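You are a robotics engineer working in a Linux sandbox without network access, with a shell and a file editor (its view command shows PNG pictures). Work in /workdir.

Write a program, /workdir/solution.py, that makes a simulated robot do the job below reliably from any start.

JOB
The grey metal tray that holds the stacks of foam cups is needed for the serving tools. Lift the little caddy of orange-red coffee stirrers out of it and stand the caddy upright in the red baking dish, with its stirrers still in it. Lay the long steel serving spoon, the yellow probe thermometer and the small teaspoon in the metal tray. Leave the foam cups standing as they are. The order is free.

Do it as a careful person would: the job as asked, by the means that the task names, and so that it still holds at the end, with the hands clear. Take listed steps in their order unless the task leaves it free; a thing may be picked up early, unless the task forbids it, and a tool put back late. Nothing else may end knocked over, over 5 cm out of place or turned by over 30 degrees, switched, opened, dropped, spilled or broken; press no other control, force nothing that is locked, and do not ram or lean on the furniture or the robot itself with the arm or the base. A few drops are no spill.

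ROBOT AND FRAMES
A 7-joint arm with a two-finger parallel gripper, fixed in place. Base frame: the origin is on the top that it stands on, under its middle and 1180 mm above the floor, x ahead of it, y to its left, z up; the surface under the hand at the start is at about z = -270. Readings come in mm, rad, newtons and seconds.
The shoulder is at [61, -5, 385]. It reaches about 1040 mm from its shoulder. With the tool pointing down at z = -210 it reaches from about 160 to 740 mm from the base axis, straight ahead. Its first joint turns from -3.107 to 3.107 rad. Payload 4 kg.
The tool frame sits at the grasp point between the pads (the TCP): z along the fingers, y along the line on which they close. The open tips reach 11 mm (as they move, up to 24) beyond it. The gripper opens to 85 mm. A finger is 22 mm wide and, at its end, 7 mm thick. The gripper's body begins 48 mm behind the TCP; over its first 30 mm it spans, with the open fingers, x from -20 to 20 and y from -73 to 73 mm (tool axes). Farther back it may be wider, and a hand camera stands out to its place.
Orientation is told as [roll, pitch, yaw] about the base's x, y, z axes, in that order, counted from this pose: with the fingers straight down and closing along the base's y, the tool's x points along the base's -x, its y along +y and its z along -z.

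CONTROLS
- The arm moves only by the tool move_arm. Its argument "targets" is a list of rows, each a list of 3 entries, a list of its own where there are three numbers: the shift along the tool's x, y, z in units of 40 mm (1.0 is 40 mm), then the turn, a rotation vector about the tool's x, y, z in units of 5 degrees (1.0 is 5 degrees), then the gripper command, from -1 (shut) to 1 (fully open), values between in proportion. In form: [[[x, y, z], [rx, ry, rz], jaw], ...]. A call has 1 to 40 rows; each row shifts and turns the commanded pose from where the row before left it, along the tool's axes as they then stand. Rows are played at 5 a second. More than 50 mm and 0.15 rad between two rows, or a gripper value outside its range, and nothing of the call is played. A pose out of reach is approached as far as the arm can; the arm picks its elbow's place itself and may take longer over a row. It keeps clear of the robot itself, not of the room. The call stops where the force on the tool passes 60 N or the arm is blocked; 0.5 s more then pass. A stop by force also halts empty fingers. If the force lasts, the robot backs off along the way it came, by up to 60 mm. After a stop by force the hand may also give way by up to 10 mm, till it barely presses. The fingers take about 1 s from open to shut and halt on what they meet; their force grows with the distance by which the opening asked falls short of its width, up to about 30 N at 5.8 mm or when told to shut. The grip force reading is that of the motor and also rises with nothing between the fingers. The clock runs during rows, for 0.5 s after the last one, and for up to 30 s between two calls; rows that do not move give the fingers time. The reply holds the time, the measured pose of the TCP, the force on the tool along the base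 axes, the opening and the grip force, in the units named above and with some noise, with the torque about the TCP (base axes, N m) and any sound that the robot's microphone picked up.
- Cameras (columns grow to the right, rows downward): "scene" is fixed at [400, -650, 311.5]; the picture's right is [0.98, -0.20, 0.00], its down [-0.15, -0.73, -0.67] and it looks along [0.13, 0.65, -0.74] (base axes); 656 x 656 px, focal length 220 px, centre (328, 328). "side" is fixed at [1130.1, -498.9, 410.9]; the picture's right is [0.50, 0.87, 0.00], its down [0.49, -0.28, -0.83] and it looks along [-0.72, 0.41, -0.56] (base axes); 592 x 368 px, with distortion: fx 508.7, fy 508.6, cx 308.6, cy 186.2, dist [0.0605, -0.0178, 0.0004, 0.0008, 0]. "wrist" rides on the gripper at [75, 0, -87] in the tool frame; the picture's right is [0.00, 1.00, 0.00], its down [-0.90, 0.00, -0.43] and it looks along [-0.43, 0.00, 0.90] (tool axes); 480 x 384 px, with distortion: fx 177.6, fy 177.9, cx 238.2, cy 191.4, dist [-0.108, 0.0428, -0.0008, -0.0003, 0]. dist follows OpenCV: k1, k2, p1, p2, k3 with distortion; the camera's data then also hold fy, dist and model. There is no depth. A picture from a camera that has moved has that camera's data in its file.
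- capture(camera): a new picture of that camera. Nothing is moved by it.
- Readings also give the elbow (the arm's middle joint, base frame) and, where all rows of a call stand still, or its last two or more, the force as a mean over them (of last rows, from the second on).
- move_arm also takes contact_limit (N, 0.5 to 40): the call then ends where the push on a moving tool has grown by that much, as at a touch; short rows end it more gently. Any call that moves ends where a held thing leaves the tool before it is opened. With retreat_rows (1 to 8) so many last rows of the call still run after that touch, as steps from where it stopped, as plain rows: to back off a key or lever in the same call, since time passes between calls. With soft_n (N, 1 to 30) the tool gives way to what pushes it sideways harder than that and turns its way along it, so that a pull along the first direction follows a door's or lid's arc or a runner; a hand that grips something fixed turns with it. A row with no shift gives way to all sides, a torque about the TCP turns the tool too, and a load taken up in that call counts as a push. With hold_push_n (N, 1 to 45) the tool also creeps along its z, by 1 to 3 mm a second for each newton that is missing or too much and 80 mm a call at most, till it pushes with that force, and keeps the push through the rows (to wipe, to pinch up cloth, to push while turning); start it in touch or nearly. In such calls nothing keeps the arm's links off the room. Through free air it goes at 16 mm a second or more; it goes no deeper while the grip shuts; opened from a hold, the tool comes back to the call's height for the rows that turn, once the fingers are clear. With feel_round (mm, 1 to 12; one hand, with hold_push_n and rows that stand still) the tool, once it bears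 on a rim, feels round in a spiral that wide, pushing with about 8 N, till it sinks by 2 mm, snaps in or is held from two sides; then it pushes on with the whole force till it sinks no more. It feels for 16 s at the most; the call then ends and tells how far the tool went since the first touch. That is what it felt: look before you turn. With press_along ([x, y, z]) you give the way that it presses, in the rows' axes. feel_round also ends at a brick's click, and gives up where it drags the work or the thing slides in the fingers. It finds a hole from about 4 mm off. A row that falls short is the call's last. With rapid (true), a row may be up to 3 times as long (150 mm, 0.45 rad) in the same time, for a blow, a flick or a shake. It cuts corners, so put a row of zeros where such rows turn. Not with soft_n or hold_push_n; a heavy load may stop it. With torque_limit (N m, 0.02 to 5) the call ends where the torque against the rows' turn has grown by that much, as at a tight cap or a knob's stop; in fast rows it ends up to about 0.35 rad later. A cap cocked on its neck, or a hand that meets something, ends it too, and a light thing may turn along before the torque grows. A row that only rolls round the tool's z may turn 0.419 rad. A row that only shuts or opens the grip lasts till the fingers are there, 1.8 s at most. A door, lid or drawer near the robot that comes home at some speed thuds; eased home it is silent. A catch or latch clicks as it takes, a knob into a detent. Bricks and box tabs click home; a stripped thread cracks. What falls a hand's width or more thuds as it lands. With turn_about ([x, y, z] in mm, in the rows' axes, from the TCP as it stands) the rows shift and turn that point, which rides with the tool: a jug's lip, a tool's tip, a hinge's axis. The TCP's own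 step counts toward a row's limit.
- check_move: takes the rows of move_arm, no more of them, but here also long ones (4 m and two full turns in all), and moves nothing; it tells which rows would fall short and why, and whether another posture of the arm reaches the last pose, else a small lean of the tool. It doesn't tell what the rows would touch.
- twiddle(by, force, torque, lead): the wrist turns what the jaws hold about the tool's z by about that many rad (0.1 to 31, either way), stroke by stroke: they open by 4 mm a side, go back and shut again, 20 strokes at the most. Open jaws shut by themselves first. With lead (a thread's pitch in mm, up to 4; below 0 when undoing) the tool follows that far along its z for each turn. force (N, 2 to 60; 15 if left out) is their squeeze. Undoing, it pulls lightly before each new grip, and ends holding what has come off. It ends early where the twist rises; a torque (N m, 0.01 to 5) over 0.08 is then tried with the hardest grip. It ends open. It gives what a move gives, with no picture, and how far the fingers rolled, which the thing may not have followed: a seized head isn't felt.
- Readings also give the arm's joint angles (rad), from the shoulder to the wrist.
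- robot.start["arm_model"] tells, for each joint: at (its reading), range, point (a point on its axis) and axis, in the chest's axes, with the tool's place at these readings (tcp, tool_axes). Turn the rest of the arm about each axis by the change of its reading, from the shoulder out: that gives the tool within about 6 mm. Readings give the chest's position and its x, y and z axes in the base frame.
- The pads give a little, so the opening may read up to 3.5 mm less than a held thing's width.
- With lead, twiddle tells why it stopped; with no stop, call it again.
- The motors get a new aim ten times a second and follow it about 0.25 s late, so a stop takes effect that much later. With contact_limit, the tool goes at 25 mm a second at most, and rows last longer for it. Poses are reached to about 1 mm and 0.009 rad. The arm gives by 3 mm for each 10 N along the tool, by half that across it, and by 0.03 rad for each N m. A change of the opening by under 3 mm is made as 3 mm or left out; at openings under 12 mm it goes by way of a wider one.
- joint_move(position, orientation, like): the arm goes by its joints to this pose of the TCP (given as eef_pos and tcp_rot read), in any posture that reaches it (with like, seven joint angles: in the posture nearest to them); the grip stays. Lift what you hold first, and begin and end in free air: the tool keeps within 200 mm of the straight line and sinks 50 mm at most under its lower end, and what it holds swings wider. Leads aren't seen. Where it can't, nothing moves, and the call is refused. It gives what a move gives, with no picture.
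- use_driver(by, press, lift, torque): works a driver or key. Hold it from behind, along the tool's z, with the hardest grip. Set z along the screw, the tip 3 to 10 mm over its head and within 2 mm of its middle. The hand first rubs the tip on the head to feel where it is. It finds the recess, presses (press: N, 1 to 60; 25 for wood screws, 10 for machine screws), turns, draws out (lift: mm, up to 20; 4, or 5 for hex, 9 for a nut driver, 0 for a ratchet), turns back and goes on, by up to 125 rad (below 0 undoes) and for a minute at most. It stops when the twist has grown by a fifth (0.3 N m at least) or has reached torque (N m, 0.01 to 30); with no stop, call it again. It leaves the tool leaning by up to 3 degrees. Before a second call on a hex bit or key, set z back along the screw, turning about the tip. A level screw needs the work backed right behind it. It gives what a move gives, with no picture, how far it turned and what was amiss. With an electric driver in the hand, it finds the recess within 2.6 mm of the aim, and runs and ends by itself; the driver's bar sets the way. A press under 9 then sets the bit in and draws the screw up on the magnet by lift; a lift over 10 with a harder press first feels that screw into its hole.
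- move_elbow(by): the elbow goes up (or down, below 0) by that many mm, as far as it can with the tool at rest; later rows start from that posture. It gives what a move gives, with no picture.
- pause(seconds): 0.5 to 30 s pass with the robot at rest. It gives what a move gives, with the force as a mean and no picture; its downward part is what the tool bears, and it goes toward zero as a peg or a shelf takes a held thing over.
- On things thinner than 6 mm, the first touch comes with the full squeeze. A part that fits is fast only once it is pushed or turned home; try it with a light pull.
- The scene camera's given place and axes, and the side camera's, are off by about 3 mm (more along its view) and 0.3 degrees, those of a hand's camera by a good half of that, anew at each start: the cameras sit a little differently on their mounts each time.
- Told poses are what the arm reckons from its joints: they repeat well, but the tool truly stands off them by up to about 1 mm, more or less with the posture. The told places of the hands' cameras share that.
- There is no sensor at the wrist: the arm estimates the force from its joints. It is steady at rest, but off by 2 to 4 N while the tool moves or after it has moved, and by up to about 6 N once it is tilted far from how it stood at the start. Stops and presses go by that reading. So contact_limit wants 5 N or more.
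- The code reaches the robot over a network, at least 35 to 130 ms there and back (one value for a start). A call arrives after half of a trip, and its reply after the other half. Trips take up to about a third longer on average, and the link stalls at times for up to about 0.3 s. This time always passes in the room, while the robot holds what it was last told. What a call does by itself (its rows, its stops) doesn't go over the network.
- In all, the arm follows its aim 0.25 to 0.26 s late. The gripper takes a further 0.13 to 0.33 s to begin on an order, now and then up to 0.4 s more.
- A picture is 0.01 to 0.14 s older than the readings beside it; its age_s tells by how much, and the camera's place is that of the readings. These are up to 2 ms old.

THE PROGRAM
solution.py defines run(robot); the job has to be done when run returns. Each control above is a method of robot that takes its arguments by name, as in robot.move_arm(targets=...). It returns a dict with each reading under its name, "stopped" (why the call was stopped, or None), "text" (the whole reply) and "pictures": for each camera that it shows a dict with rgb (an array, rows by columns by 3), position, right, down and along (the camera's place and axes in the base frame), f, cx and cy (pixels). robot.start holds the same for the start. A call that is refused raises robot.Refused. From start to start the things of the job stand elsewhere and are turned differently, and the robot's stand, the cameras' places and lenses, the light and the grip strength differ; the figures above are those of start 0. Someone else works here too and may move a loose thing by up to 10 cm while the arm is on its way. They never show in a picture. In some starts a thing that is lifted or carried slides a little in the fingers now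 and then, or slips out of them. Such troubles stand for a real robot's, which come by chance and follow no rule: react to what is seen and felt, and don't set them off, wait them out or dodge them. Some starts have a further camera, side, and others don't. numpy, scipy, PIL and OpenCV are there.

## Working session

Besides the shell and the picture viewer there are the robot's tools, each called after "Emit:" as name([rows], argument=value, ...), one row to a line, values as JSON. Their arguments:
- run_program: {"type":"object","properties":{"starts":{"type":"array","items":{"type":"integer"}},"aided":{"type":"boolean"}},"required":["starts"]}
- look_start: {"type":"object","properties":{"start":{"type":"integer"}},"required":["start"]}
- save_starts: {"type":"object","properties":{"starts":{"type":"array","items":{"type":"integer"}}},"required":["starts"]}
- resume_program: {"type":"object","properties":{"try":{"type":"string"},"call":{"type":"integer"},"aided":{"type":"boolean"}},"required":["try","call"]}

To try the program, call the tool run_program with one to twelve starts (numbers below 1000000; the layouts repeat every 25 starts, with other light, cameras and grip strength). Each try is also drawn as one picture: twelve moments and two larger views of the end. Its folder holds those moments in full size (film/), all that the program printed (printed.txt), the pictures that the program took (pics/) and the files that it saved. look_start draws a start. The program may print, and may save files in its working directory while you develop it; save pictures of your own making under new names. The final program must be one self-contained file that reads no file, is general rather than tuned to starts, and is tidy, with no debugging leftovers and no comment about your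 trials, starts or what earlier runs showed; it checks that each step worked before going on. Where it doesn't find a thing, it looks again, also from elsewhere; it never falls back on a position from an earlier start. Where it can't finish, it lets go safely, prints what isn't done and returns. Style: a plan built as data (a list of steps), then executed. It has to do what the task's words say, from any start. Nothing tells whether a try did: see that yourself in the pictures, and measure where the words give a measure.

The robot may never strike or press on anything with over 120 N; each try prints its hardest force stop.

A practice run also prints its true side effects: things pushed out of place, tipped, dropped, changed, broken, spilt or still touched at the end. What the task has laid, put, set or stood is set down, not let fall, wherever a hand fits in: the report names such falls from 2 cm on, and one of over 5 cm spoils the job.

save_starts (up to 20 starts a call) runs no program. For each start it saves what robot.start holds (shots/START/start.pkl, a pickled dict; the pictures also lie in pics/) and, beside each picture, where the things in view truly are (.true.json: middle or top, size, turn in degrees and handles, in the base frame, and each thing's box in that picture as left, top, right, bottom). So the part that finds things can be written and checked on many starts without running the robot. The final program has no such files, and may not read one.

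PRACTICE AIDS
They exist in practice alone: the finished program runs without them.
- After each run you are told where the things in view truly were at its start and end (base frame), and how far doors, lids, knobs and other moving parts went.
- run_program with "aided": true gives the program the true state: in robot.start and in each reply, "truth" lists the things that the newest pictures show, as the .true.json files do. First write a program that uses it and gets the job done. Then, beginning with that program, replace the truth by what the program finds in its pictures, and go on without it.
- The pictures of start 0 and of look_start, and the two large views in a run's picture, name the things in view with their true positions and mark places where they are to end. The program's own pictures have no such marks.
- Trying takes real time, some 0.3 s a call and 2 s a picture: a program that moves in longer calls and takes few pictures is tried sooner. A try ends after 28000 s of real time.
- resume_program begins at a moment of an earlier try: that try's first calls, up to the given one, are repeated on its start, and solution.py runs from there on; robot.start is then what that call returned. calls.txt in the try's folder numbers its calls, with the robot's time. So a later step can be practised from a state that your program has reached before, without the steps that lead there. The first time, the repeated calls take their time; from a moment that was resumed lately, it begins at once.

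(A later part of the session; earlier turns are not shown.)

```bash
cd /workdir/dev; sed -n 1,420p sol.py
```

```text
"""Move the stirrer caddy from the cup tray into the baking dish and lay three utensils in the tray.

Lengths are in mm and angles in rad. A place is (x, y, yaw) on the counter, in the base frame.
A pose is (x, y, z, heading, lean, roll) of the TCP: heading is the way that the hand's camera side
faces, lean tips the fingers toward that side, and roll tips them along the line on which they close.
"""
import itertools
from collections import Counter
from dataclasses import dataclass
from functools import lru_cache

import cv2
import numpy as np
from scipy.ndimage import distance_transform_edt, gaussian_filter1d
from scipy.spatial.transform import Rotation

UP = np.array([0., 0., 1., 0., 0., 0.])


class Trouble(Exception):
    """A step did not go as planned."""


class NoWay(Trouble):
    """The hand has no clear way to a pose."""


class NotFound(Trouble):
    """A thing shows nowhere on the counter."""


# ---------------------------------------------------------------- geometry

def wrap(angle):
    return (angle + np.pi) % (2 * np.pi) - np.pi


def ramp(value, low, high):
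    return np.clip((value - low) / (high - low), 0, 1)


def unit(angle):
    return np.stack([np.cos(angle), np.sin(angle)], -1)


def combos(*ranges):
    return np.array(list(itertools.product(*ranges)), float)


def turned(xy, angle):
    c, s = np.cos(angle), np.sin(angle)
    return np.stack([c * xy[..., 0] - s * xy[..., 1], s * xy[..., 0] + c * xy[..., 1]], -1)


def placed(place, points, level=0.):
    """Rows (x, y, z, ...) given in a thing's frame, as they lie with the thing at one or many places."""
    place = np.asarray(place, float)[..., None, :]
    out = np.array(np.broadcast_to(points, place.shape[:-2] + points.shape))
    out[..., :2] = turned(points[:, :2], place[..., 2]) + place[..., :2]
    out[..., 2] += level
    return out


def compose(place, inner):
    """The place of something that stands at `inner` in the frame of `place`."""
    place, inner = np.asarray(place, float), np.asarray(inner, float)
    xy = place[..., :2] + turned(inner[..., :2], place[..., 2])
    return np.concatenate([xy, place[..., 2:] + inner[..., 2:]], -1)


def relative(place, xy):
    return turned(xy - place[:2], -place[2])


def tool_axes(pose):
    return Rotation.from_euler("ZYX", pose[..., 3:] * [1, -1, 1]).as_matrix() * [1, -1, -1]


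def beads(start, end, radius):
    """Balls (x, y, z, radius) that fill a rod."""
    count = int(np.ceil(np.linalg.norm(np.subtract(end, start)) / (1.2 * radius))) + 1
    return np.column_stack([np.linspace(start, end, count), np.full(count, float(radius))])


def block(x, y, half_x, half_y, top, bottom=-50., corner=0., margin=3., yaw=0.):
    """An upright obstacle with rounded corners, and the margin to keep from it."""
    return np.array([[x, y, yaw, half_x, half_y, corner, bottom, top, margin]], float)


def walls(half_x, half_y, thick, top):
    return np.vstack([block(s * (half_x - thick / 2), 0, thick / 2, half_y, top, margin=1) for s in (-1, 1)]
                     + [block(0, s * (half_y - thick / 2), half_x, thick / 2, top, margin=1) for s in (-1, 1)])


def blocks_at(place, blocks):
    return np.column_stack([compose(place, blocks[:, :3]), blocks[:, 3:]])


def gap(balls, blocks, level):
    """The least room, beyond the margins, between each set of balls and the blocks."""
    x, y, z, radius = np.moveaxis(balls.astype(np.float32), -1, 0)
    least = np.full(x.shape, 1e4, np.float32)
    for bx, by, yaw, half_x, half_y, corner, bottom, top, margin in blocks.astype(np.float32):
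        c, s = np.cos(yaw), np.sin(yaw)
        u = np.abs(c * (x - bx) + s * (y - by)) - (half_x - corner)
        v = np.abs(c * (y - by) - s * (x - bx)) - (half_y - corner)
        flat = np.hypot(np.maximum(u, 0), np.maximum(v, 0)) + np.minimum(np.maximum(u, v), 0) - corner
        high = np.maximum(z - np.float32(level + top), np.float32(level + bottom) - z)
        room = np.hypot(np.maximum(flat, 0), np.maximum(high, 0)) + np.minimum(np.maximum(flat, high), 0)
        least = np.minimum(least, room - margin)
    return (least - radius).min(-1)


# ---------------------------------------------------------------- the hand

FULL_OPEN = 85.
CAMERA_AT = np.array([75., 0., -87.])


def tip_reach(opening):
    """How far the fingertips reach beyond the TCP; they swing forward as they shut."""
    return np.sqrt(57.15 ** 2 - (opening / 2 - 5) ** 2) - 32.3


@lru_cache(maxsize=None)
def hand_balls(opening):
    tip, half = tip_reach(opening), opening / 2
    parts = [beads((0, -12, -76), (0, 12, -76), 31), beads((0, 0, -110), (0, 0, -310), 42),
             beads((45, 0, -110), (76, 0, -99), 29), beads((60, -24, -149), (60, 24, -149), 27),
             beads((-38, 0, -95), (-38, 0, -112), 26)]
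    for side in (-1, 1):
        knuckle = (0, side * (half + 14), tip - 54)
        parts += [beads((x, side * (half + 3.5), tip - 4), (x, side * (half + 5), tip - 36), 5) for x in (-6.5, 6.5)]
        parts += [beads((0, side * (half + 9), tip - 42), knuckle, 13), beads(knuckle, (0, side * 54, -84), 17),
                  beads((0, side * (half + 3), tip - 54), (0, side * 20, -72), 18)]
    return np.vstack(parts)


def carried(poses, balls):
    """Balls given in the tool's frame, as they lie at each of the poses."""
    centres = poses[:, None, :3] + balls[:, :3] @ tool_axes(poses).transpose(0, 2, 1)
    return np.concatenate([centres, np.broadcast_to(balls[:, 3:], centres.shape[:2] + (1,))], -1)


# ---------------------------------------------------------------- the things

def outline(points, depth=10., side=0, hole=False, closed=True, spacing=6.):
    """Probes (x, y, z, outward x, outward y, depth, side) along a counter-clockwise line.

    depth is how far the thing's colour goes on inside the line. With side 1 a probe counts only where
    the wall under it faces the camera, with -1 only where it does not.
    """
    points = np.column_stack([points, np.broadcast_to(depth, len(points))]).astype(float)
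    if closed:
        points = np.vstack([points, points[:1]])
    run = np.r_[0, np.cumsum(np.linalg.norm(np.diff(points[:, :2], axis=0), axis=1))]
    knots = np.linspace(0, run[-1], max(2, round(run[-1] / spacing)) + 1)
    line = np.column_stack([np.interp(knots, run, column) for column in points.T])
    middle, step = (line[1:] + line[:-1]) / 2, np.diff(line[:, :2], axis=0)
    outward = step[:, ::-1] * [1, -1] / np.linalg.norm(step, axis=1)[:, None] * (-1 if hole else 1)
    return np.column_stack([middle[:, :3], outward, middle[:, 3], np.full(len(middle), side)])


def rounded(half_x, half_y, corner, z, x=0., y=0.):
    quarters = [(1, 1), (-1, 1), (-1, -1), (1, -1)]
    ring = np.vstack([np.multiply(sign, (half_x - corner, half_y - corner))
                      + corner * unit((k + np.linspace(0, 1, 5)) * np.pi / 2) for k, sign in enumerate(quarters)])
    return np.column_stack([ring + (x, y), np.full(len(ring), z)])


def split(probes, key):
    return [probes[key(probes) == value] for value in np.unique(key(probes))]


def spoon_marks(kind, profile, neck, spacing):
    """The marks of a spoon's handle and bowl, from rows of (x, half width, height), widened by their blur."""
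    profile = np.array(profile, float)
    ring = np.vstack([profile * [1, -1, 1], profile[::-1]])
    probes = outline(ring, depth=np.minimum(np.abs(ring[:, 1]), 3 + 0.12 * np.abs(ring[:, 1])), spacing=spacing)
    probes[:, :2] += 3 * probes[:, 3:5]
    probes[:, 5] += 3
    return tuple((kind, part) for part in split(probes, lambda p: 2 * (p[:, 0] > neck) + (p[:, 1] > 0)))


@dataclass(frozen=True)
class Grip:
    """Where a thing may be taken, in its own frame."""
    at: tuple          # choices of the spot along its x, the best first
    across: float      # the heading of the hand; half a turn more will also do
    width: float
    opening: float
    tips: float        # height of the fingertips over the thing's foot
    lean: float
    roll: float


@dataclass(frozen=True, eq=False)
class Thing:
    name: str
    marks: tuple       # the parts that show it: a kind of shade, and probes along its border
    blur: float        # how coarsely it may be looked for
    faint: float       # the least score of a glimpse of it
    sure: float        # the least score of a full sight of it
    blocks: np.ndarray
    balls: np.ndarray = None
    grips: tuple = ()
    floor: tuple = None  # of a container: half length, half width and height
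    rim: float = None

    @property
    def radius(self):
        return max(np.hypot(probes[:, 0], probes[:, 1]).max() for _, probes in self.marks)

    def apart(self, places, other):
        """How far the thing has to move between two places."""
        step = places - other
        return np.hypot(step[..., 0], step[..., 1]) + np.abs(wrap(step[..., 2])) * self.radius / 2


CUP_STACKS = [(-84, -145, 357), (1, -135, 291), (86, -135, 209)]

TRAY = Thing(
    "metal tray",
    tuple(("grey", probes) for probes in split(outline(rounded(135, 210, 14, 28), depth=7, side=-1, spacing=10),
                                               lambda probes: np.abs(probes[:, 3]) > 0.7)),
    blur=12, faint=0.05, sure=0.16, floor=(120, 195, 3), rim=30,
    blocks=np.vstack([walls(135, 210, 12, 30), block(0, 220, 52, 12, 51), block(0, -220, 52, 12, 51)]
                     + [block(x, y, 40, 40, top, corner=40, margin=10) for x, y, top in CUP_STACKS]))

DISH = Thing(
    "baking dish",
    (("red", np.vstack([outline(rounded(125, 85, 30, 59), side=-1, spacing=10),
                        outline(rounded(114, 74, 24, 3), side=1, spacing=10)])),),
    blur=12, faint=0.075, sure=0.3, floor=(100, 62, 5), rim=58,
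    blocks=np.vstack([walls(125, 85, 14, 58), block(137, 0, 13, 33, 56, 42), block(-137, 0, 13, 33, 56, 42)]))

CADDY = Thing(
    "stirrer caddy",
    (("orange", outline([(-29, -14, 46), (-29, -31, 72), (29, -31, 72), (29, -14, 46)], depth=4,
                        closed=False, spacing=4)),
     ("steel", np.vstack([outline([(33, -16, 45), (33, 16, 45), (-33, 16, 45), (-33, -16, 45)], depth=1.2,
                                  closed=False, hole=True, spacing=4),
                          outline([(35, -18, 45), (35, 18, 45), (-35, 18, 45), (-35, -18, 45)], depth=1.2,
                                  closed=False, side=-1, spacing=4)]))),
    blur=5, faint=0.035, sure=0.27,
    blocks=np.vstack([block(0, 0, 35, 18, 46), block(0, -23, 30, 10, 74, margin=0)]),
    balls=np.vstack([beads((-26, y, z), (26, y, z), 11) for y, z in [(-9, 11), (9, 11), (9, 36), (-9, 36), (-24, 62)]]),
    grips=(Grip((0,), np.pi / 2, 70, FULL_OPEN, 22, 0.6, 0), Grip((0,), 0, 36, FULL_OPEN, 25, 0.6, 0)))

SERVING_SPOON = Thing(
    "serving spoon",
    spoon_marks("busy", [(-134, 4, 3), (-128, 8, 3), (-80, 7.5, 5), (0, 5.5, 14), (50, 5, 20), (58, 14, 20),
                         (70, 24, 20), (88, 28.5, 19), (106, 26, 18), (122, 17, 17), (134, 3, 16)], 52, 6),
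    blur=7, faint=0.055, sure=0.35,
    blocks=np.vstack([block(-41, 0, 93, 8, 21), block(93, 0, 41, 29, 22, corner=24)]),
    balls=np.vstack([beads((-127, 0, 7), (50, 0, 14), 8), beads((64, 0, 12), (123, 0, 12), 12)]
                    + [beads((78, y, 12), (106, y, 12), 12) for y in (-16, 16)]),
    grips=(Grip((15, -10, -35), 0, 11, 38, 1, 0.9, 0.26), Grip((15, 30, -20, -60), 0, 11, 28, 1, 0.9, 0.26)))

THERMOMETER = Thing(
    "probe thermometer",
    (("yellow", np.vstack([outline(rounded(50, 19, 6, 19, 60), depth=5, side=-1, spacing=5),
                           outline(rounded(50, 19, 6, 1, 60), depth=5, side=1, spacing=5)])),
     ("yellow", np.vstack([outline(rounded(22.5, 10, 1, 20, 50.5), depth=4, hole=True, spacing=5),
                           outline(rounded(8, 8, 8, 26, 90), depth=4, hole=True, spacing=3)]))),
    blur=6, faint=0.085, sure=0.45,
    blocks=np.vstack([block(60, 0, 50, 19, 20), block(90, 0, 9, 9, 33, corner=9, margin=6), block(-50, 0, 60, 2, 12)]),
    balls=np.vstack([beads((-106, 0, 10), (10, 0, 10), 5), beads((90, 0, 24), (90, 0, 24), 9)]
                    + [beads((19, y, 10), (101, y, 10), 10) for y in (-10, 10)]),
    grips=(Grip((48, 30), 0, 38, 62, 1.5, 0.9, 0.2), Grip((48, 66, 26, 84), 0, 38, 54, 1.5, 0.9, 0.2)))

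TEASPOON = Thing(
    "teaspoon",
    spoon_marks("busy", [(-70, 2.5, 2), (-66, 4.5, 2), (-40, 4.2, 3), (0, 3.2, 9), (21, 2.8, 13), (26, 7, 13),
                         (33, 12.5, 13), (44, 14.5, 12), (55, 13, 11), (64, 8, 11), (70, 2, 10)], 22, 3.5),
    blur=5, faint=0.035, sure=0.45,
    blocks=np.vstack([block(-24, 0, 46, 5, 14), block(46, 0, 24, 15, 14, corner=12)]),
    balls=np.vstack([beads((-66, 0, 5), (22, 0, 9), 5), beads((36, 0, 12), (58, 0, 12), 13)]),
    grips=(Grip((0, -12), 0, 6.4, 30, 1, 0.9, 0.22), Grip((0, -20, -40), 0, 6.4, 22, 1, 0.9, 0.22)))

WOODEN_SPOON = Thing(
    "wooden spoon",
    spoon_marks("brown", [(-149, 5, 7), (66, 5.5, 7), (76, 14, 7), (92, 20, 7), (109, 22, 7), (126, 20, 7),
                          (141, 13, 7), (149, 3, 7)], 68, 8),
    blur=8, faint=0.2, sure=0.4,
    blocks=np.vstack([block(-40, 0, 109, 6, 14), block(109, 0, 40, 22, 14, corner=20)]))

STEEL_SPOONS = (SERVING_SPOON, TEASPOON)
UTENSILS = (SERVING_SPOON, THERMOMETER, TEASPOON)
LOOSE_THINGS = (CADDY, THERMOMETER, WOODEN_SPOON, SERVING_SPOON, TEASPOON)

TILE = 108
COUNTER_DEPTH = 583.   # from the joint at the foot of the bar's wall to the front edge
STRIP_HEIGHT = 160.    # of the wooden strip on that wall
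BAR = np.vstack([block(-192, 0, 200, 4000, 272, margin=6), block(-180, 0, 200, 4000, 272, 140),
                 block(-202, 0, 200, 4000, 475, margin=6)])
STAND = np.vstack([block(14, 45, 108, 176, 102, 45), block(0, 0, 115, 115, 50, corner=115),
                   block(-45, 170, 42, 42, 1200, corner=42), block(60, 0, 50, 50, 330, corner=50)])


# ---------------------------------------------------------------- pictures

class View:
    """A picture, balanced to the white of the tiles, with its camera."""

    def __init__(self, picture, hiding=None):
        self.place = np.array(picture["position"], float)
        self.axes = np.array([picture[key] for key in ("right", "down", "along")], float)
        self.lens = np.array([[picture["f"], 0, picture["cx"]], [0, picture.get("fy", picture["f"]), picture["cy"]],
                              [0, 0, 1]], float)
        self.dist = np.array(picture.get("dist", np.zeros(5)), float)
        rgb = np.asarray(picture["rgb"], np.float32)
        self.free = np.ones(rgb.shape[:2], np.float32) if hiding is None else self.not_hidden(rgb.shape, hiding)
        pixels = rgb[self.free > 0]
        whiteness = pixels.min(1)
        low, high = np.percentile(whiteness, [70, 92])
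        self.rgb = rgb / np.maximum(np.median(pixels[(whiteness >= low) & (whiteness <= high)], 0), 1)

    def not_hidden(self, shape, balls):
        pixels = np.stack(np.meshgrid(np.arange(1., shape[1], 3), np.arange(1., shape[0], 3)), -1)
        flat = cv2.undistortPoints(pixels.reshape(-1, 1, 2), self.lens, self.dist).reshape(-1, 2)
        rays = np.column_stack([flat, np.ones(len(flat))])
        rays /= np.linalg.norm(rays, axis=1)[:, None]
        centres = (balls[:, :3] - self.place) @ self.axes.T
        tangent = (centres ** 2).sum(1) - (balls[:, 3] + 2) ** 2
        apart = tangent > 30 ** 2
        hidden = (rays @ centres[apart].T > np.sqrt(tangent[apart])).any(1).reshape(pixels.shape[:2])
        return 1 - cv2.resize(hidden.astype(np.float32), shape[1::-1], interpolation=cv2.INTER_NEAREST)

    def sample(self, points):
        """The colours seen at a 2-D array of points, and which of the points are in view."""
        seen = ((points - self.place) @ self.axes.T).astype(np.float32)
        depth = np.maximum(seen[..., 2], 1e-3)
        x, y = np.clip(seen[..., 0] / depth, -3, 3), np.clip(seen[..., 1] / depth, -3, 3)
        r2 = x * x + y * y
        k1, k2, p1, p2, k3 = self.dist
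        scale = 1 + r2 * (k1 + r2 * (k2 + r2 * k3))
        u = (x * scale + 2 * p1 * x * y + p2 * (r2 + 2 * x * x)) * self.lens[0, 0] + self.lens[0, 2]
        v = (y * scale + p1 * (r2 + 2 * y * y) + 2 * p2 * x * y) * self.lens[1, 1] + self.lens[1, 2]
        u, v = np.where((r2 < 4.6) & (depth > 1), u, -9).astype(np.float32), v.astype(np.float32)
        return (cv2.remap(self.rgb, u, v, cv2.INTER_LINEAR, borderMode=cv2.BORDER_REPLICATE),
                cv2.remap(self.free, u, v, cv2.INTER_LINEAR) > 0.99)


class Patch:
    """A level rectangle onto which pictures are laid, as if seen from straight above."""

    def __init__(self, place, half, cell, z):
        self.place, self.cell, self.z = np.array(place, float), cell, z
        self.middle = np.round(np.broadcast_to(half, 2) / cell).astype(int)
        spots = np.stack(np.meshgrid(*[np.arange(-n, n + 1) * cell for n in self.middle]), -1)
        self.points = np.dstack([turned(spots, place[2]) + place[:2], np.full(spots.shape[:2], z)])

    def cells(self, points, eye=None):
        """Where points fall on the patch, seen from above or from an eye."""
        xy = points[..., :2]
        if eye is not None:
            xy = eye[:2] + (xy - eye[:2]) / np.maximum((eye[2] - points[..., 2:3]) / (eye[2] - self.z), 0.15)
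        return (relative(self.place, xy) / self.cell + self.middle).astype(np.float32)

    def covered(self, blocks, level, eye=None):
        """The cells that the blocks cover or hide from the eye."""
        mask = np.zeros(self.points.shape[:2], np.uint8)
        for x, y, yaw, half_x, half_y, corner, bottom, top, _ in blocks:
            ring = np.vstack([rounded(half_x, half_y, corner, z) for z in (max(bottom, 0), top)])
            corners = self.cells(placed((x, y, yaw), ring, level), eye)
            cv2.fillConvexPoly(mask, cv2.convexHull(corners.astype(np.int32)), 1)
        return mask > 0


def shade(kind, rgb):
    """How well the colours on a patch fit a kind of surface, from 0 to 1."""
    red, green, blue = np.moveaxis(rgb, -1, 0)
    bright = rgb.max(-1) + 0.04
    if kind == "red":
        return ramp((red - green - np.abs(green - blue)) / bright, 0.2, 0.42)
    if kind == "orange":
        return ramp(red - 1.2 * green, 0.05, 0.7)
    if kind == "yellow":
        return ramp((green - blue - np.abs(red - green)) / bright, 0.15, 0.38)
    if kind == "brown":
        warm = ramp((red - blue) / bright, 0.2, 0.38) * ramp((green - blue) / bright, 0.04, 0.1)
        return warm * (1 - shade("yellow", rgb))
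    if kind == "grey":
        return ramp(-np.log(bright), -0.2, 1.3) * ramp(red - blue, 0.2, 0.12)
    return ramp(rgb.min(-1), 0.25, 0.95)


def busyness(rgb, seen, cell, counts=1.):
    """How much fine contrast a patch has, from 0 to 1; counts tells where that along x and along y counts."""
    smooth = cv2.GaussianBlur(np.log(rgb + 0.15), (0, 0), 1 / cell)
    slopes = np.dstack([np.abs(cv2.Scharr(smooth, -1, *order)).max(-1) for order in ((1, 0), (0, 1))]) / (32 * cell)
    slope = cv2.dilate(np.linalg.norm(slopes * counts, axis=-1), disc(1.6, cell))
    return ramp(slope - 1.3 * np.median(slope[seen]), 0, 0.08)


def tall(blocks):
    return blocks[blocks[:, 7] > 100]


def disc(radius, cell):
    return cv2.getStructuringElement(cv2.MORPH_ELLIPSE, (2 * max(round(radius / cell), 1) + 1,) * 2)


def agreed(parts):
    """One score from those of a thing's parts: it is high only where all of them are."""
    return np.prod([np.maximum(part, 0) + 0.1 for part in parts], 0) ** (1 / len(parts)) - 0.1


def merged(layers):
    """The weighted mean of (values, weights) layers, and the sum of the weights."""
    weight = sum(weights for _, weights in layers)
    return sum(values * weights for values, weights in layers) / (weight + 1e-6), weight


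def overlaid(views, patch, kind):
    samples = [view.sample(patch.points) for view in views]
    return [(shade(kind, rgb), seen.astype(np.float32)) for rgb, seen in samples]
```

```bash
cd /workdir/dev; sed -n 421,900p sol.py
```

```text
class Scene:
    """What is known of the counter and the things on it."""

    def __init__(self):
        self.level = None       # height of the counter
        self.doubt = 9.         # how far that may be off
        self.counter = None     # its frame: at the foot of the wall, with x toward the front edge
        self.places = {}
        self.certain = set()    # the things that have been seen clearly at their places

    def obstacles(self, *without):
        stand = STAND + [0, 0, 0, 0, 0, 0, -self.level, -self.level, 0]
        things = [blocks_at(place, thing.blocks) for thing, place in self.places.items() if thing not in without]
        return np.vstack([blocks_at(self.counter, BAR), stand] + things)

    def on_counter(self, xy, inset=0.):
        across = relative(self.counter, xy)[..., 0]
        return (across > inset) & (across < COUNTER_DEPTH - inset)

    def container_at(self, points):
        for container, place in self.places.items():
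            if container.floor and (np.abs(relative(place, points[..., :2])) < np.add(container.floor[:2], 6)).all():
                return container
        return None

    def container_of(self, thing):
        return self.container_at(placed(self.places[thing], thing.balls))

    def contents(self, container):
        return [thing for thing in UTENSILS if thing in self.places and self.container_of(thing) is container]

    def foot(self, thing, place=None):
        """The height on which a thing stands, at its own place or another."""
        container = None if thing.floor else self.container_at(self.places[thing] if place is None else place)
        return self.level + (container.floor[2] if container else 0)

    def touched(self, rise):
        """Take note that the counter was felt so much higher than thought."""
        self.level, self.doubt = self.level + rise, 4.
        return rise

    def find_level(self, views, around):
        """The counter's height: that at which the views agree on a red patch of the dish's size."""
        best = (0., None)
        for z in around[2] - np.arange(200., 950., 15.):
            patch = Patch((*around[:2], 0), 900, 12, z)
            mean, seen = merged(overlaid(views, patch, "red"))
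            red = (mean * seen / (seen + 1)) ** 2
            blob = cv2.GaussianBlur(red, (0, 0), 4) - cv2.GaussianBlur(red, (0, 0), 8)
            if blob.max() > best[0]:
                best = (blob.max(), patch.points.reshape(-1, 3)[blob.argmax()])
        if best[1] is None:
            return False
        self.level = best[1][2] - 35
        self.places[DISH] = self.find(DISH, views, best[1][:2], 80)[0]
        return self.settle_level(views)

    def settle_level(self, views):
        self.places[DISH], score, rise = self.fit(DISH, views, self.places[DISH], with_height=True)
        self.level += rise
        return score > DISH.sure

    def find_counter(self, views):
        """The counter's frame, from its front edge over the brown floor and the strip on its wall."""
        centre = self.places[DISH][:2]
        top, strip = (Patch((*centre, 0), 800, 5, self.level + z) for z in (0, STRIP_HEIGHT))
        spots = (top.points[..., :2] - centre).reshape(-1, 2)
        layers = overlaid(views, top, "brown")
        maps = ((np.max([values * seen for values, seen in layers], 0) + merged(layers)[0]) / 2,
                merged(overlaid(views, strip, "brown"))[0])
        depth = round(COUNTER_DEPTH / 2)

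        def best_offset(yaw):
            bins = np.round(spots @ unit(yaw) / 2).astype(int) + 600
            floor, wood = (np.r_[0, np.cumsum(np.bincount(bins, values.ravel(), 1200))] for values in maps)
            wall = np.arange(600 - depth, 600)

            def band(sums, start, end):
                return (sums[wall + end] - sums[wall + start]) / (end - start)

            score = (band(floor, depth, depth + 8) - band(floor, depth - 8, depth) + band(floor, depth, depth + 40)
                     - band(floor, 20, depth) - band(floor, -40, 0)
                     + band(wood, 4, 14) - (band(wood, -21, -6) + band(wood, 24, 39)) / 2)
            return score.max(), yaw, (wall[score.argmax()] - 600.5) * 2

        _, yaw, _ = max(best_offset(yaw) for yaw in np.radians(np.arange(0, 360, 2)))
        _, yaw, offset = max(best_offset(yaw + turn) for turn in np.radians(np.arange(-2, 2.1, 0.2)))
        self.counter = np.r_[unit(yaw) * (offset + centre @ unit(yaw)), wrap(yaw)]

    @property
    def middle(self):
        """The middle of the counter's depth, abreast of the dish."""
        return compose(self.counter, (COUNTER_DEPTH / 2, relative(self.counter, self.places[DISH][:2])[1], 0))

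    def find_joints(self, views):
        """Set the counter's frame exactly, on a crossing of the joints between its tiles."""
        patch = Patch(self.middle, (COUNTER_DEPTH / 2 - 25, 600), 2, self.level)
        busy, weight = merged([(busyness(rgb, weight > 0, patch.cell), weight)
                               for _, rgb, weight in self.samples(views, patch, self.obstacles())])

        def crossing(frame):
            bins = np.round(relative(frame, patch.points[..., :2])).astype(int).reshape(-1, 2).T % TILE
            combs = [np.divide(*[gaussian_filter1d(np.bincount(row, values.ravel(), TILE), 2, mode="wrap")
                                 for values in (busy * weight, weight + 1e-6)]) for row in bins]
            shift = (np.argmax(combs, 1) + TILE / 2) % TILE - TILE / 2
            return np.max(combs, 1).sum(), tuple(compose(frame, (*shift, 0)))

        pivot = self.middle
        frames = [compose(pivot + (0, 0, turn), (-COUNTER_DEPTH / 2, 0, 0)) for turn in np.linspace(-0.02, 0.02, 21)]
        self.counter = np.array(max(map(crossing, frames))[1])

    def search(self, thing, views, empty=()):
        """Look for a thing all over the counter, but not at the empty places; the score of what is found."""
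        place, score = self.find(thing, views, self.middle[:2], (COUNTER_DEPTH / 2, 900), empty)
        if score > thing.faint:
            self.places[thing] = place
        if score > thing.sure:
            self.certain.add(thing)
        return score

    def search_loose(self, views, empty):
        """Look anew for the loose things that are not certain, so that a wrong guess at one cannot hide another."""
        lost = [thing for thing in LOOSE_THINGS if thing not in self.certain]
        self.places = {thing: place for thing, place in self.places.items() if thing not in lost}
        for thing in lost:
            self.search(thing, views, empty.get(thing, ()))

    def update(self, thing, views):
        """Look for a thing near its last place; the score of what is found."""
        last = self.places[thing]
        place, score = self.find(thing, views, last[:2], 130)
        if thing in STEEL_SPOONS:
            del self.places[thing]
            if self.rivals_seen(thing, views, place, score):
                place, score = self.find(thing, views, last[:2], 130)
        self.places[thing] = place if score > 0.6 * thing.sure else last
        return score

    def rivals_seen(self, spoon, views, place, score):
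        """Take note of other utensils that show more clearly than a spoon at its place; whether any are new there."""
        news = False
        for rival in UTENSILS:
            if rival is not spoon:
                other, its_score = self.find(rival, views, place[:2], 110)
                known = rival in self.places and rival.apart(other, self.places[rival]) < 10
                if its_score / rival.sure > max(score / spoon.sure, 1) and not known:
                    self.places[rival], news = other, True
                    self.certain.add(rival)
        return news

    def moves_seen(self, things, views):
        """Take note of those of the things that clearly lie elsewhere now; whether there are any."""
        news = False
        for thing in things:
            old = self.places[thing]
            place, score = self.find(thing, views, old[:2], 130)
            if score > max(thing.sure, 1.5 * self.fit(thing, views, old, tethered=True)[1]):
                self.places[thing], news = place, True
        return news

    def still_there(self, thing, views):
        """Whether the views show a thing where it was. A container counts as there unless they show it elsewhere."""
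        place, score, _ = self.fit(thing, views, self.places[thing], tethered=True)
        if not thing.floor:
            return score > 0.6 * thing.sure and thing.apart(place, self.places[thing]) < 12
        other, better = self.find(thing, views, place[:2], 110)
        return better < max(thing.sure, 1.5 * score) or np.hypot(*(other - self.places[thing])[:2]) < 20

    def samples(self, views, patch, hiding):
        """For each view that shows the patch: the view, its colours, and the weight of each cell."""
        for view in views:
            rgb, seen = view.sample(patch.points)
            if self.counter is not None:
                seen &= self.on_counter(patch.points[..., :2], -30) & ~patch.covered(hiding, self.level, view.place)
            seen = cv2.erode(seen.astype(np.uint8), disc(5, patch.cell)) > 0
            if seen.any():
                way = view.place - patch.points
                yield view, rgb, (seen * 300 ** 2 * way[..., 2] / np.linalg.norm(way, axis=-1) ** 3).astype(np.float32)

    def unlined(self, patch, eye):
        """Where contrast across and along the counter is not that of its joints, its edge or the floor."""
        ground = eye[:2] + (patch.points[..., :2] - eye[:2]) * (eye[2] - self.level) / (eye[2] - patch.z)
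        ground = relative(self.counter, ground)
        width = 8 + np.linalg.norm(patch.points - eye, axis=-1, keepdims=True) / 180
        free = np.abs((ground + TILE / 2) % TILE - TILE / 2) > width
        floors = [blocks_at(place, block(0, 0, *np.add(thing.floor[:2], 12), 3))[0]
                  for thing, place in self.places.items() if thing.floor]
        free |= patch.covered(floors, self.level, eye)[..., None]
        return free & (ground[..., :1] < COUNTER_DEPTH - np.array([14, 3]))

    def layers(self, thing, views, patch, place=None):
        """For each view of the patch: the view, the thing's shades, and the weight of each cell."""
        hiding = None if self.counter is None else self.obstacles(thing)
        if thing.floor and hiding is not None:
            hiding = tall(hiding if place is None else np.vstack([hiding, blocks_at(place, thing.blocks)]))
        return [(view, {kind: busyness(rgb, weight > 0, patch.cell, self.unlined(patch, view.place))
                        if kind == "busy" else shade(kind, rgb) for kind in dict(thing.marks)}, weight)
                for view, rgb, weight in self.samples(views, patch, hiding)]

    def guesses(self, thing, views, around, half):
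        """The likeliest places for a thing within a rectangle."""
        cell = thing.blur / 1.6
        height = np.mean([probes[:, 2].mean() for _, probes in thing.marks])
        patch = Patch((*around, 0 if self.counter is None else self.counter[2]), np.add(half, thing.radius), cell,
                      self.level + height)
        layers = self.layers(thing, views, patch)
        if not layers:
            return []
        maps = {kind: merged([(shades[kind], weight) for _, shades, weight in layers])[0].astype(np.float32)
                for kind in dict(thing.marks)}
        if thing.floor:
            unseen = sum(weight for _, _, weight in layers) == 0
            nearest = tuple(distance_transform_edt(unseen, return_distances=False, return_indices=True))
            maps = {kind: values[nearest] for kind, values in maps.items()}
        size = int(thing.radius / cell) + 6
        peaks = []
        yaws = np.arange(0, np.pi if thing.floor else 2 * np.pi, np.clip(thing.blur / thing.radius, 0.065, 0.13))
        if thing is TRAY and TRAY in self.places:
            yaws = self.places[TRAY][2] - patch.place[2] + np.linspace(-0.65, 0.65, 21)
        for yaw in yaws:
            parts = []
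            for kind, probes in thing.marks:
                stencil = np.zeros((2 * size + 1, 2 * size + 1), np.float32)
                for points, sign in zip(probe_pairs(probes, 1.3 * thing.blur), (1, -1)):
                    column, row = np.round(turned(points[:, :2], yaw) / cell + size).astype(int).T
                    np.add.at(stencil, (row, column), sign / len(points))
                parts.append(cv2.filter2D(maps[kind], -1, cv2.GaussianBlur(stencil, (0, 0), 0.7),
                                          borderType=cv2.BORDER_REPLICATE))
            match = agreed(parts)
            for _ in range(2):
                _, score, _, (column, row) = cv2.minMaxLoc(match)
                peaks.append((score, np.r_[patch.points[row, column, :2], patch.place[2] + yaw]))
                cv2.circle(match, (column, row), size, 0, -1)
        guesses = []
        for _, place in sorted(peaks, key=lambda peak: -peak[0]):
            new = all(np.hypot(*(place - other)[:2]) > 4 * thing.blur or abs(wrap(place[2] - other[2])) > 0.4
                      for other in guesses)
            if new and len(guesses) < 7 and self.possible(thing, place):
                guesses.append(place)
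        return guesses

    def possible(self, thing, place):
        """Whether a thing at that place would rest on the counter, clear of the wall and in front of the robot."""
        if self.counter is None:
            return True
        border = np.vstack([placed(place, probes[:, :3]) for _, probes in thing.marks])
        middle = border[:, :2].mean(0)
        return (self.on_counter(middle) and 200 < np.hypot(*middle) < 1400 and abs(np.arctan2(*middle[::-1])) < 2.1
                and relative(self.counter, border[:, :2])[:, 0].min() > -20)

    def cups_seen(self, views, place):
        """How much busier the floor of a tray at that place is where its cups would hide it than elsewhere."""
        patch = Patch(place, np.subtract(TRAY.floor[:2], 10), 2, self.level + 10)
        cups, floor = [(0, 0)], [(0, 0)]
        for view, rgb, weight in self.samples(views, patch, tall(self.obstacles(TRAY))):
            busy = busyness(rgb, weight > 0, patch.cell)
            hidden = patch.covered(blocks_at(place, tall(TRAY.blocks)), self.level, view.place)
            near = cv2.dilate(hidden.astype(np.uint8), disc(12, patch.cell)) > 0
            for sums, part in ((cups, weight * hidden), (floor, weight * ~near)):
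                sums.append(((busy * part).sum() / (part.sum() + 1e-6), part.sum()))
        return merged(cups)[0] - merged(floor)[0]

    def wooden(self, thing, views, place):
        """Whether the bowl of a spoon at that place is brown all over."""
        middle, _, _, _, half_width = thing.blocks[-1, :5]
        patch = Patch(compose(place, (middle, 0, 0)), half_width / 2, 2, self.level + 10)
        return merged([(0, 0)] + [(shade("brown", rgb).mean(), weight.mean())
                                  for _, rgb, weight in self.samples(views, patch, [])])[0] > 0.8

    def find(self, thing, views, around, half, empty=()):
        """The best place for a thing within a rectangle, and its score."""
        guesses = self.guesses(thing, views, around, half)
        if thing is TRAY and TRAY not in self.places:
            fits = [self.fit(thing, views, place + (0, 0, turn)) for place in guesses for turn in (0, np.pi)]
            fits = [(place, score + 0.5 * self.cups_seen(views, place)) for place, score, _ in fits]
        else:
            fits = [self.fit(thing, views, place)[:2] for place in guesses]
        if thing in STEEL_SPOONS:
            fits = [(place, score) for place, score in fits if not self.wooden(thing, views, place)]
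        fits = [(place, score) for place, score in fits if all(thing.apart(place, other) > 25 for other in empty)]
        return max(fits, key=lambda found: found[1], default=(np.r_[around, 0], 0.))

    def fit(self, thing, views, place, with_height=False, tethered=False):
        """Settle a thing's outline into the views: its place, its score, and how much higher it stands.

        A tethered outline loses score by moving away from the given place.
        """
        yaw = 0 if self.counter is None else self.counter[2]
        foot = self.foot(thing, place)
        patch = Patch((*place[:2], yaw), thing.radius + 60, thing.blur / 5, foot + 10)
        layers = self.layers(thing, views, patch, place)
        state, score = np.r_[place, foot], 0.
        moves = combos(*[(-1, 0, 1)] * 3, (-1, 0, 1) if with_height else (0,)) * [1, 1, 1 / thing.radius, 1]
        for reach, step in thing.blur * np.array([(1.5, 1), (1.1, 0.5), (0.8, 0.25), (0.8, 0.1)]):
            for _ in range(6):
                tries = state + moves * step
                scores = self.scores(thing, layers, patch, tries, reach)
                scores -= 0.008 * tethered * thing.apart(tries[:, :3], place)
                if scores.max() <= scores[len(moves) // 2]:
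                    break
                state = tries[scores.argmax()]
            score = scores.max()
        return np.r_[state[:2], wrap(state[2])], float(score), state[3] - foot

    def scores(self, thing, layers, patch, states, reach):
        """For states (x, y, yaw, foot): the contrast across the borders of the thing's parts."""
        parts = []
        for kind, probes in thing.marks:
            pairs = [placed(states[:, :3], points, states[:, 3:]) for points in probe_pairs(probes, reach)]
            outward = np.tile(turned(probes[:, 3:5], states[0, 2]), (2, 1))
            sights = [(0, np.zeros(pairs[0].shape[:2]))]
            for view, shades, weights in layers:
                inner, outer = (patch.cells(points, view.place) for points in pairs)
                way = view.place - pairs[0][0]
                facing = np.sign((way[:, :2] * outward).sum(1) - 0.2 * way[:, 2])
                weight = np.minimum(*[cv2.remap(weights, at, None, cv2.INTER_NEAREST) for at in (inner, outer)])
                contrast = np.subtract(*[cv2.remap(shades[kind], at, None, cv2.INTER_LINEAR) for at in (inner, outer)])
                sights.append((contrast, weight * (facing * np.tile(probes[:, 6], 2) >= 0)))
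            contrast, weight = merged(sights)
            shown = np.minimum(weight * (thing.blur / 2) ** 2, 1)
            parts.append((contrast * shown).mean(1) / (shown.mean(1) + 0.25))
        return agreed(parts)


def probe_pairs(probes, reach):
    """Points just inside and just outside an outline, at half of the reach and at all of it."""
    outward = np.column_stack([probes[:, 3:5], np.zeros(len(probes))])
    inner = [probes[:, :3] - outward * depth for depth in (np.minimum(reach / 2, probes[:, 5:6]), probes[:, 5:6])]
    outer = [probes[:, :3] + outward * reach * part for part in (0.5, 1)]
    return np.vstack(inner), np.vstack(outer)



# ---------------------------------------------------------------- planning

SHOULDER = np.array([60., 0., 385.])
UPPER_ARM, FOREARM, HAND = 421., 314.5, 309.5
POLE_TURN = 2.0   # of the first joint, where the upper arm meets the pole of the stand
COUNTER = block(0, 0, 4000, 4000, 0, bottom=-500, margin=-2)
ANY_CUPS = block(0, 0, 4000, 4000, max(top for _, _, top in CUP_STACKS), margin=20)


def bearing(points):
    return np.arctan2(points[..., 1] - SHOULDER[1], points[..., 0] - SHOULDER[0])


def untwisted(poses, twist=0.):
    """The same poses, with headings counted so that the wrist's twist is nearest to the given one."""
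    poses = np.array(poses, float)
    poses[..., 3] = bearing(poses) + twist + wrap(poses[..., 3] - bearing(poses) - twist)
    return poses


def hand_at(place, height, inner):
    """Poses given in the frame of a thing, as they lie with the thing at a place and height."""
    x, y, heading = np.moveaxis(compose(place, inner[..., [0, 1, 3]]), -1, 0)
    parts = np.broadcast_arrays(x, y, height + inner[..., 2], heading, inner[..., 4], inner[..., 5])
    return untwisted(np.stack(parts, -1))


def between(start, end, step, turn):
    count = max(np.linalg.norm((end - start)[:3]) / step, np.linalg.norm((end - start)[3:]) / turn, 1)
    return np.linspace(start, end, int(np.ceil(count)) + 1)


def posture(poses):
    """With the elbow up and the fingers in the plane of the arm: how far each pose lies inside the arm's
    reach, its joint angles, and balls that fill the forearm."""
    axes = tool_axes(poses)
    along = axes[..., 2]
    wrist = poses[:, :3] - HAND * along
    span = np.linalg.norm(wrist - SHOULDER, axis=1)
    way = (wrist - SHOULDER) / span[:, None]
    apart = np.maximum(np.linalg.norm(np.cross(way, along), axis=1), 1e-9)
    normal = np.cross(way, along) / apart[:, None]
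    rise = np.arccos(np.clip((UPPER_ARM ** 2 + span ** 2 - FOREARM ** 2) / (2 * UPPER_ARM * span), -1, 1))[:, None]
    upper = way * np.cos(rise) + np.cross(way, normal) * np.sin(rise)
    elbow = SHOULDER + UPPER_ARM * upper

    def angle(start, end, about):
        return np.arctan2((np.cross(start, end) * about).sum(1), (start * end).sum(1))

    facing = bearing(wrist)
    left = np.column_stack([unit(facing + np.pi / 2), 0 * facing])
    turn = facing + wrap(2 * (bearing(elbow) - facing)) / 2
    hinge = np.column_stack([unit(turn + np.pi / 2), 0 * turn])
    bend, twist = angle(wrist - elbow, along, normal), poses[:, 3] - facing
    twist += wrap(angle(-axes[..., 1], normal, along) - twist)
    joints = np.column_stack([turn, angle(UP[:3], upper, hinge), angle(normal, hinge, upper),
                              angle(upper, wrist - elbow, normal), 0 * turn, bend, twist])
    slack = np.min([727 - span, span - 255, 300 * (apart - 0.08), 100 * (1.2 - np.abs(angle(left, normal, way))),
                    200 * (1.95 - np.abs(bend)), 100 * (2.8 - np.abs(twist)),
                    200 * (2.3 - np.abs(facing)), 200 * (POLE_TURN - turn)], 0)
    centres = np.linspace(wrist, elbow, 7, axis=1)
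    return slack, joints, np.concatenate([centres, np.full(centres.shape[:2] + (1,), 52.)], -1)


def sway(start, end):
    """How far the TCP leaves the straight line while the joints go from one posture to another."""
    joints = np.array([start, np.add(start, end) / 2, end])
    axes, places = Rotation.identity(), 0
    for length, angles in zip((UPPER_ARM, FOREARM, HAND), np.split(joints[:, :6] * [1, 1, -1, 1, -1, 1], 3, 1)):
        axes = axes * Rotation.from_euler("ZY", angles)
        places = places + axes.apply((0, 0, length))
    return np.linalg.norm(places[1] - (places[0] + places[2]) / 2)


def hops(start, end):
    """Poses that lead from one pose to another, so close together that the joints can take the hand along."""
    for count in range(len(between(start, end, 120, 0.55)), len(between(start, end, 20, 0.1)) + 1):
        poses = np.linspace(start, end, count)
        joints = posture(poses)[1]
        if max(map(sway, joints, joints[1:])) < 6:
            break
    return poses[1:]


def room(scene, poses, balls, blocks):
    """The room that the forearm and the balls on the tool have at each pose."""
    return gap(np.concatenate([carried(poses, balls), posture(poses)[2]], 1), blocks, scene.level)


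def room_above(scene, poses, balls, blocks):
    """The least room on the way straight down to each pose: the blocks count as reaching that much lower."""
    return room(scene, poses, balls, blocks - [0, 0, 0, 0, 0, 0, 70, 0, 0])


def hazards(scene, *without):
    return np.vstack([scene.obstacles(*without), COUNTER if TRAY in scene.places else ANY_CUPS])


def strain(margin, wanted):
    """A cost that is nil for a margin as wide as wanted, and infinite for none."""
    return np.where(margin < 0, np.inf, np.maximum(wanted - margin, 0) ** 2 / wanted)


def effort(poses):
    slack, joints, _ = posture(poses)
    return strain(slack, 30) + 2 * joints[:, 6] ** 2 + 6 * joints[:, 2] ** 2


def tip_drop(poses, opening):
    """How far the lowest corner of the fingertips lies under the TCP."""
    return np.abs(tool_axes(poses)[..., 2, :]) @ [11, opening / 2 + 7, tip_reach(opening)]


def tips_at(poses, opening, width):
    """Poses moved so that the fingertips, not the TCP, stand at the given spots while they shut."""
    poses = poses.copy()
    poses[:, :2] -= tool_axes(poses)[:, :2, 2] * (tip_reach(width) - 6)
    poses[:, 2] += np.maximum(tip_drop(poses, opening), tip_drop(poses, width))
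    return poses


@dataclass(frozen=True)
class Hold:
    thing: Thing
    grip: Grip
    inner: np.ndarray   # the hand's pose in the thing's frame

    @property
    def balls(self):
        """The hand and the thing, in the tool's frame."""
        centres = (self.thing.balls[:, :3] - self.inner[:3]) @ tool_axes(self.inner)
        return np.vstack([hand_balls(self.grip.width), np.column_stack([centres, self.thing.balls[:, 3]])])

    @property
    def release(self):
        return min(self.grip.width + 14, FULL_OPEN)

    def place(self, pose):
        """Where the thing is when the hand is at a pose."""
        yaw = pose[3] - self.inner[3]
        return np.r_[pose[:2] - turned(self.inner[:2], yaw), wrap(yaw)]


def holds_of(scene, thing, place):
    """The ways to take a thing that lies at a place, with their costs, the best first."""
    found = []
    others, own = scene.obstacles(thing), np.vstack([blocks_at(place, thing.blocks), COUNTER])
```

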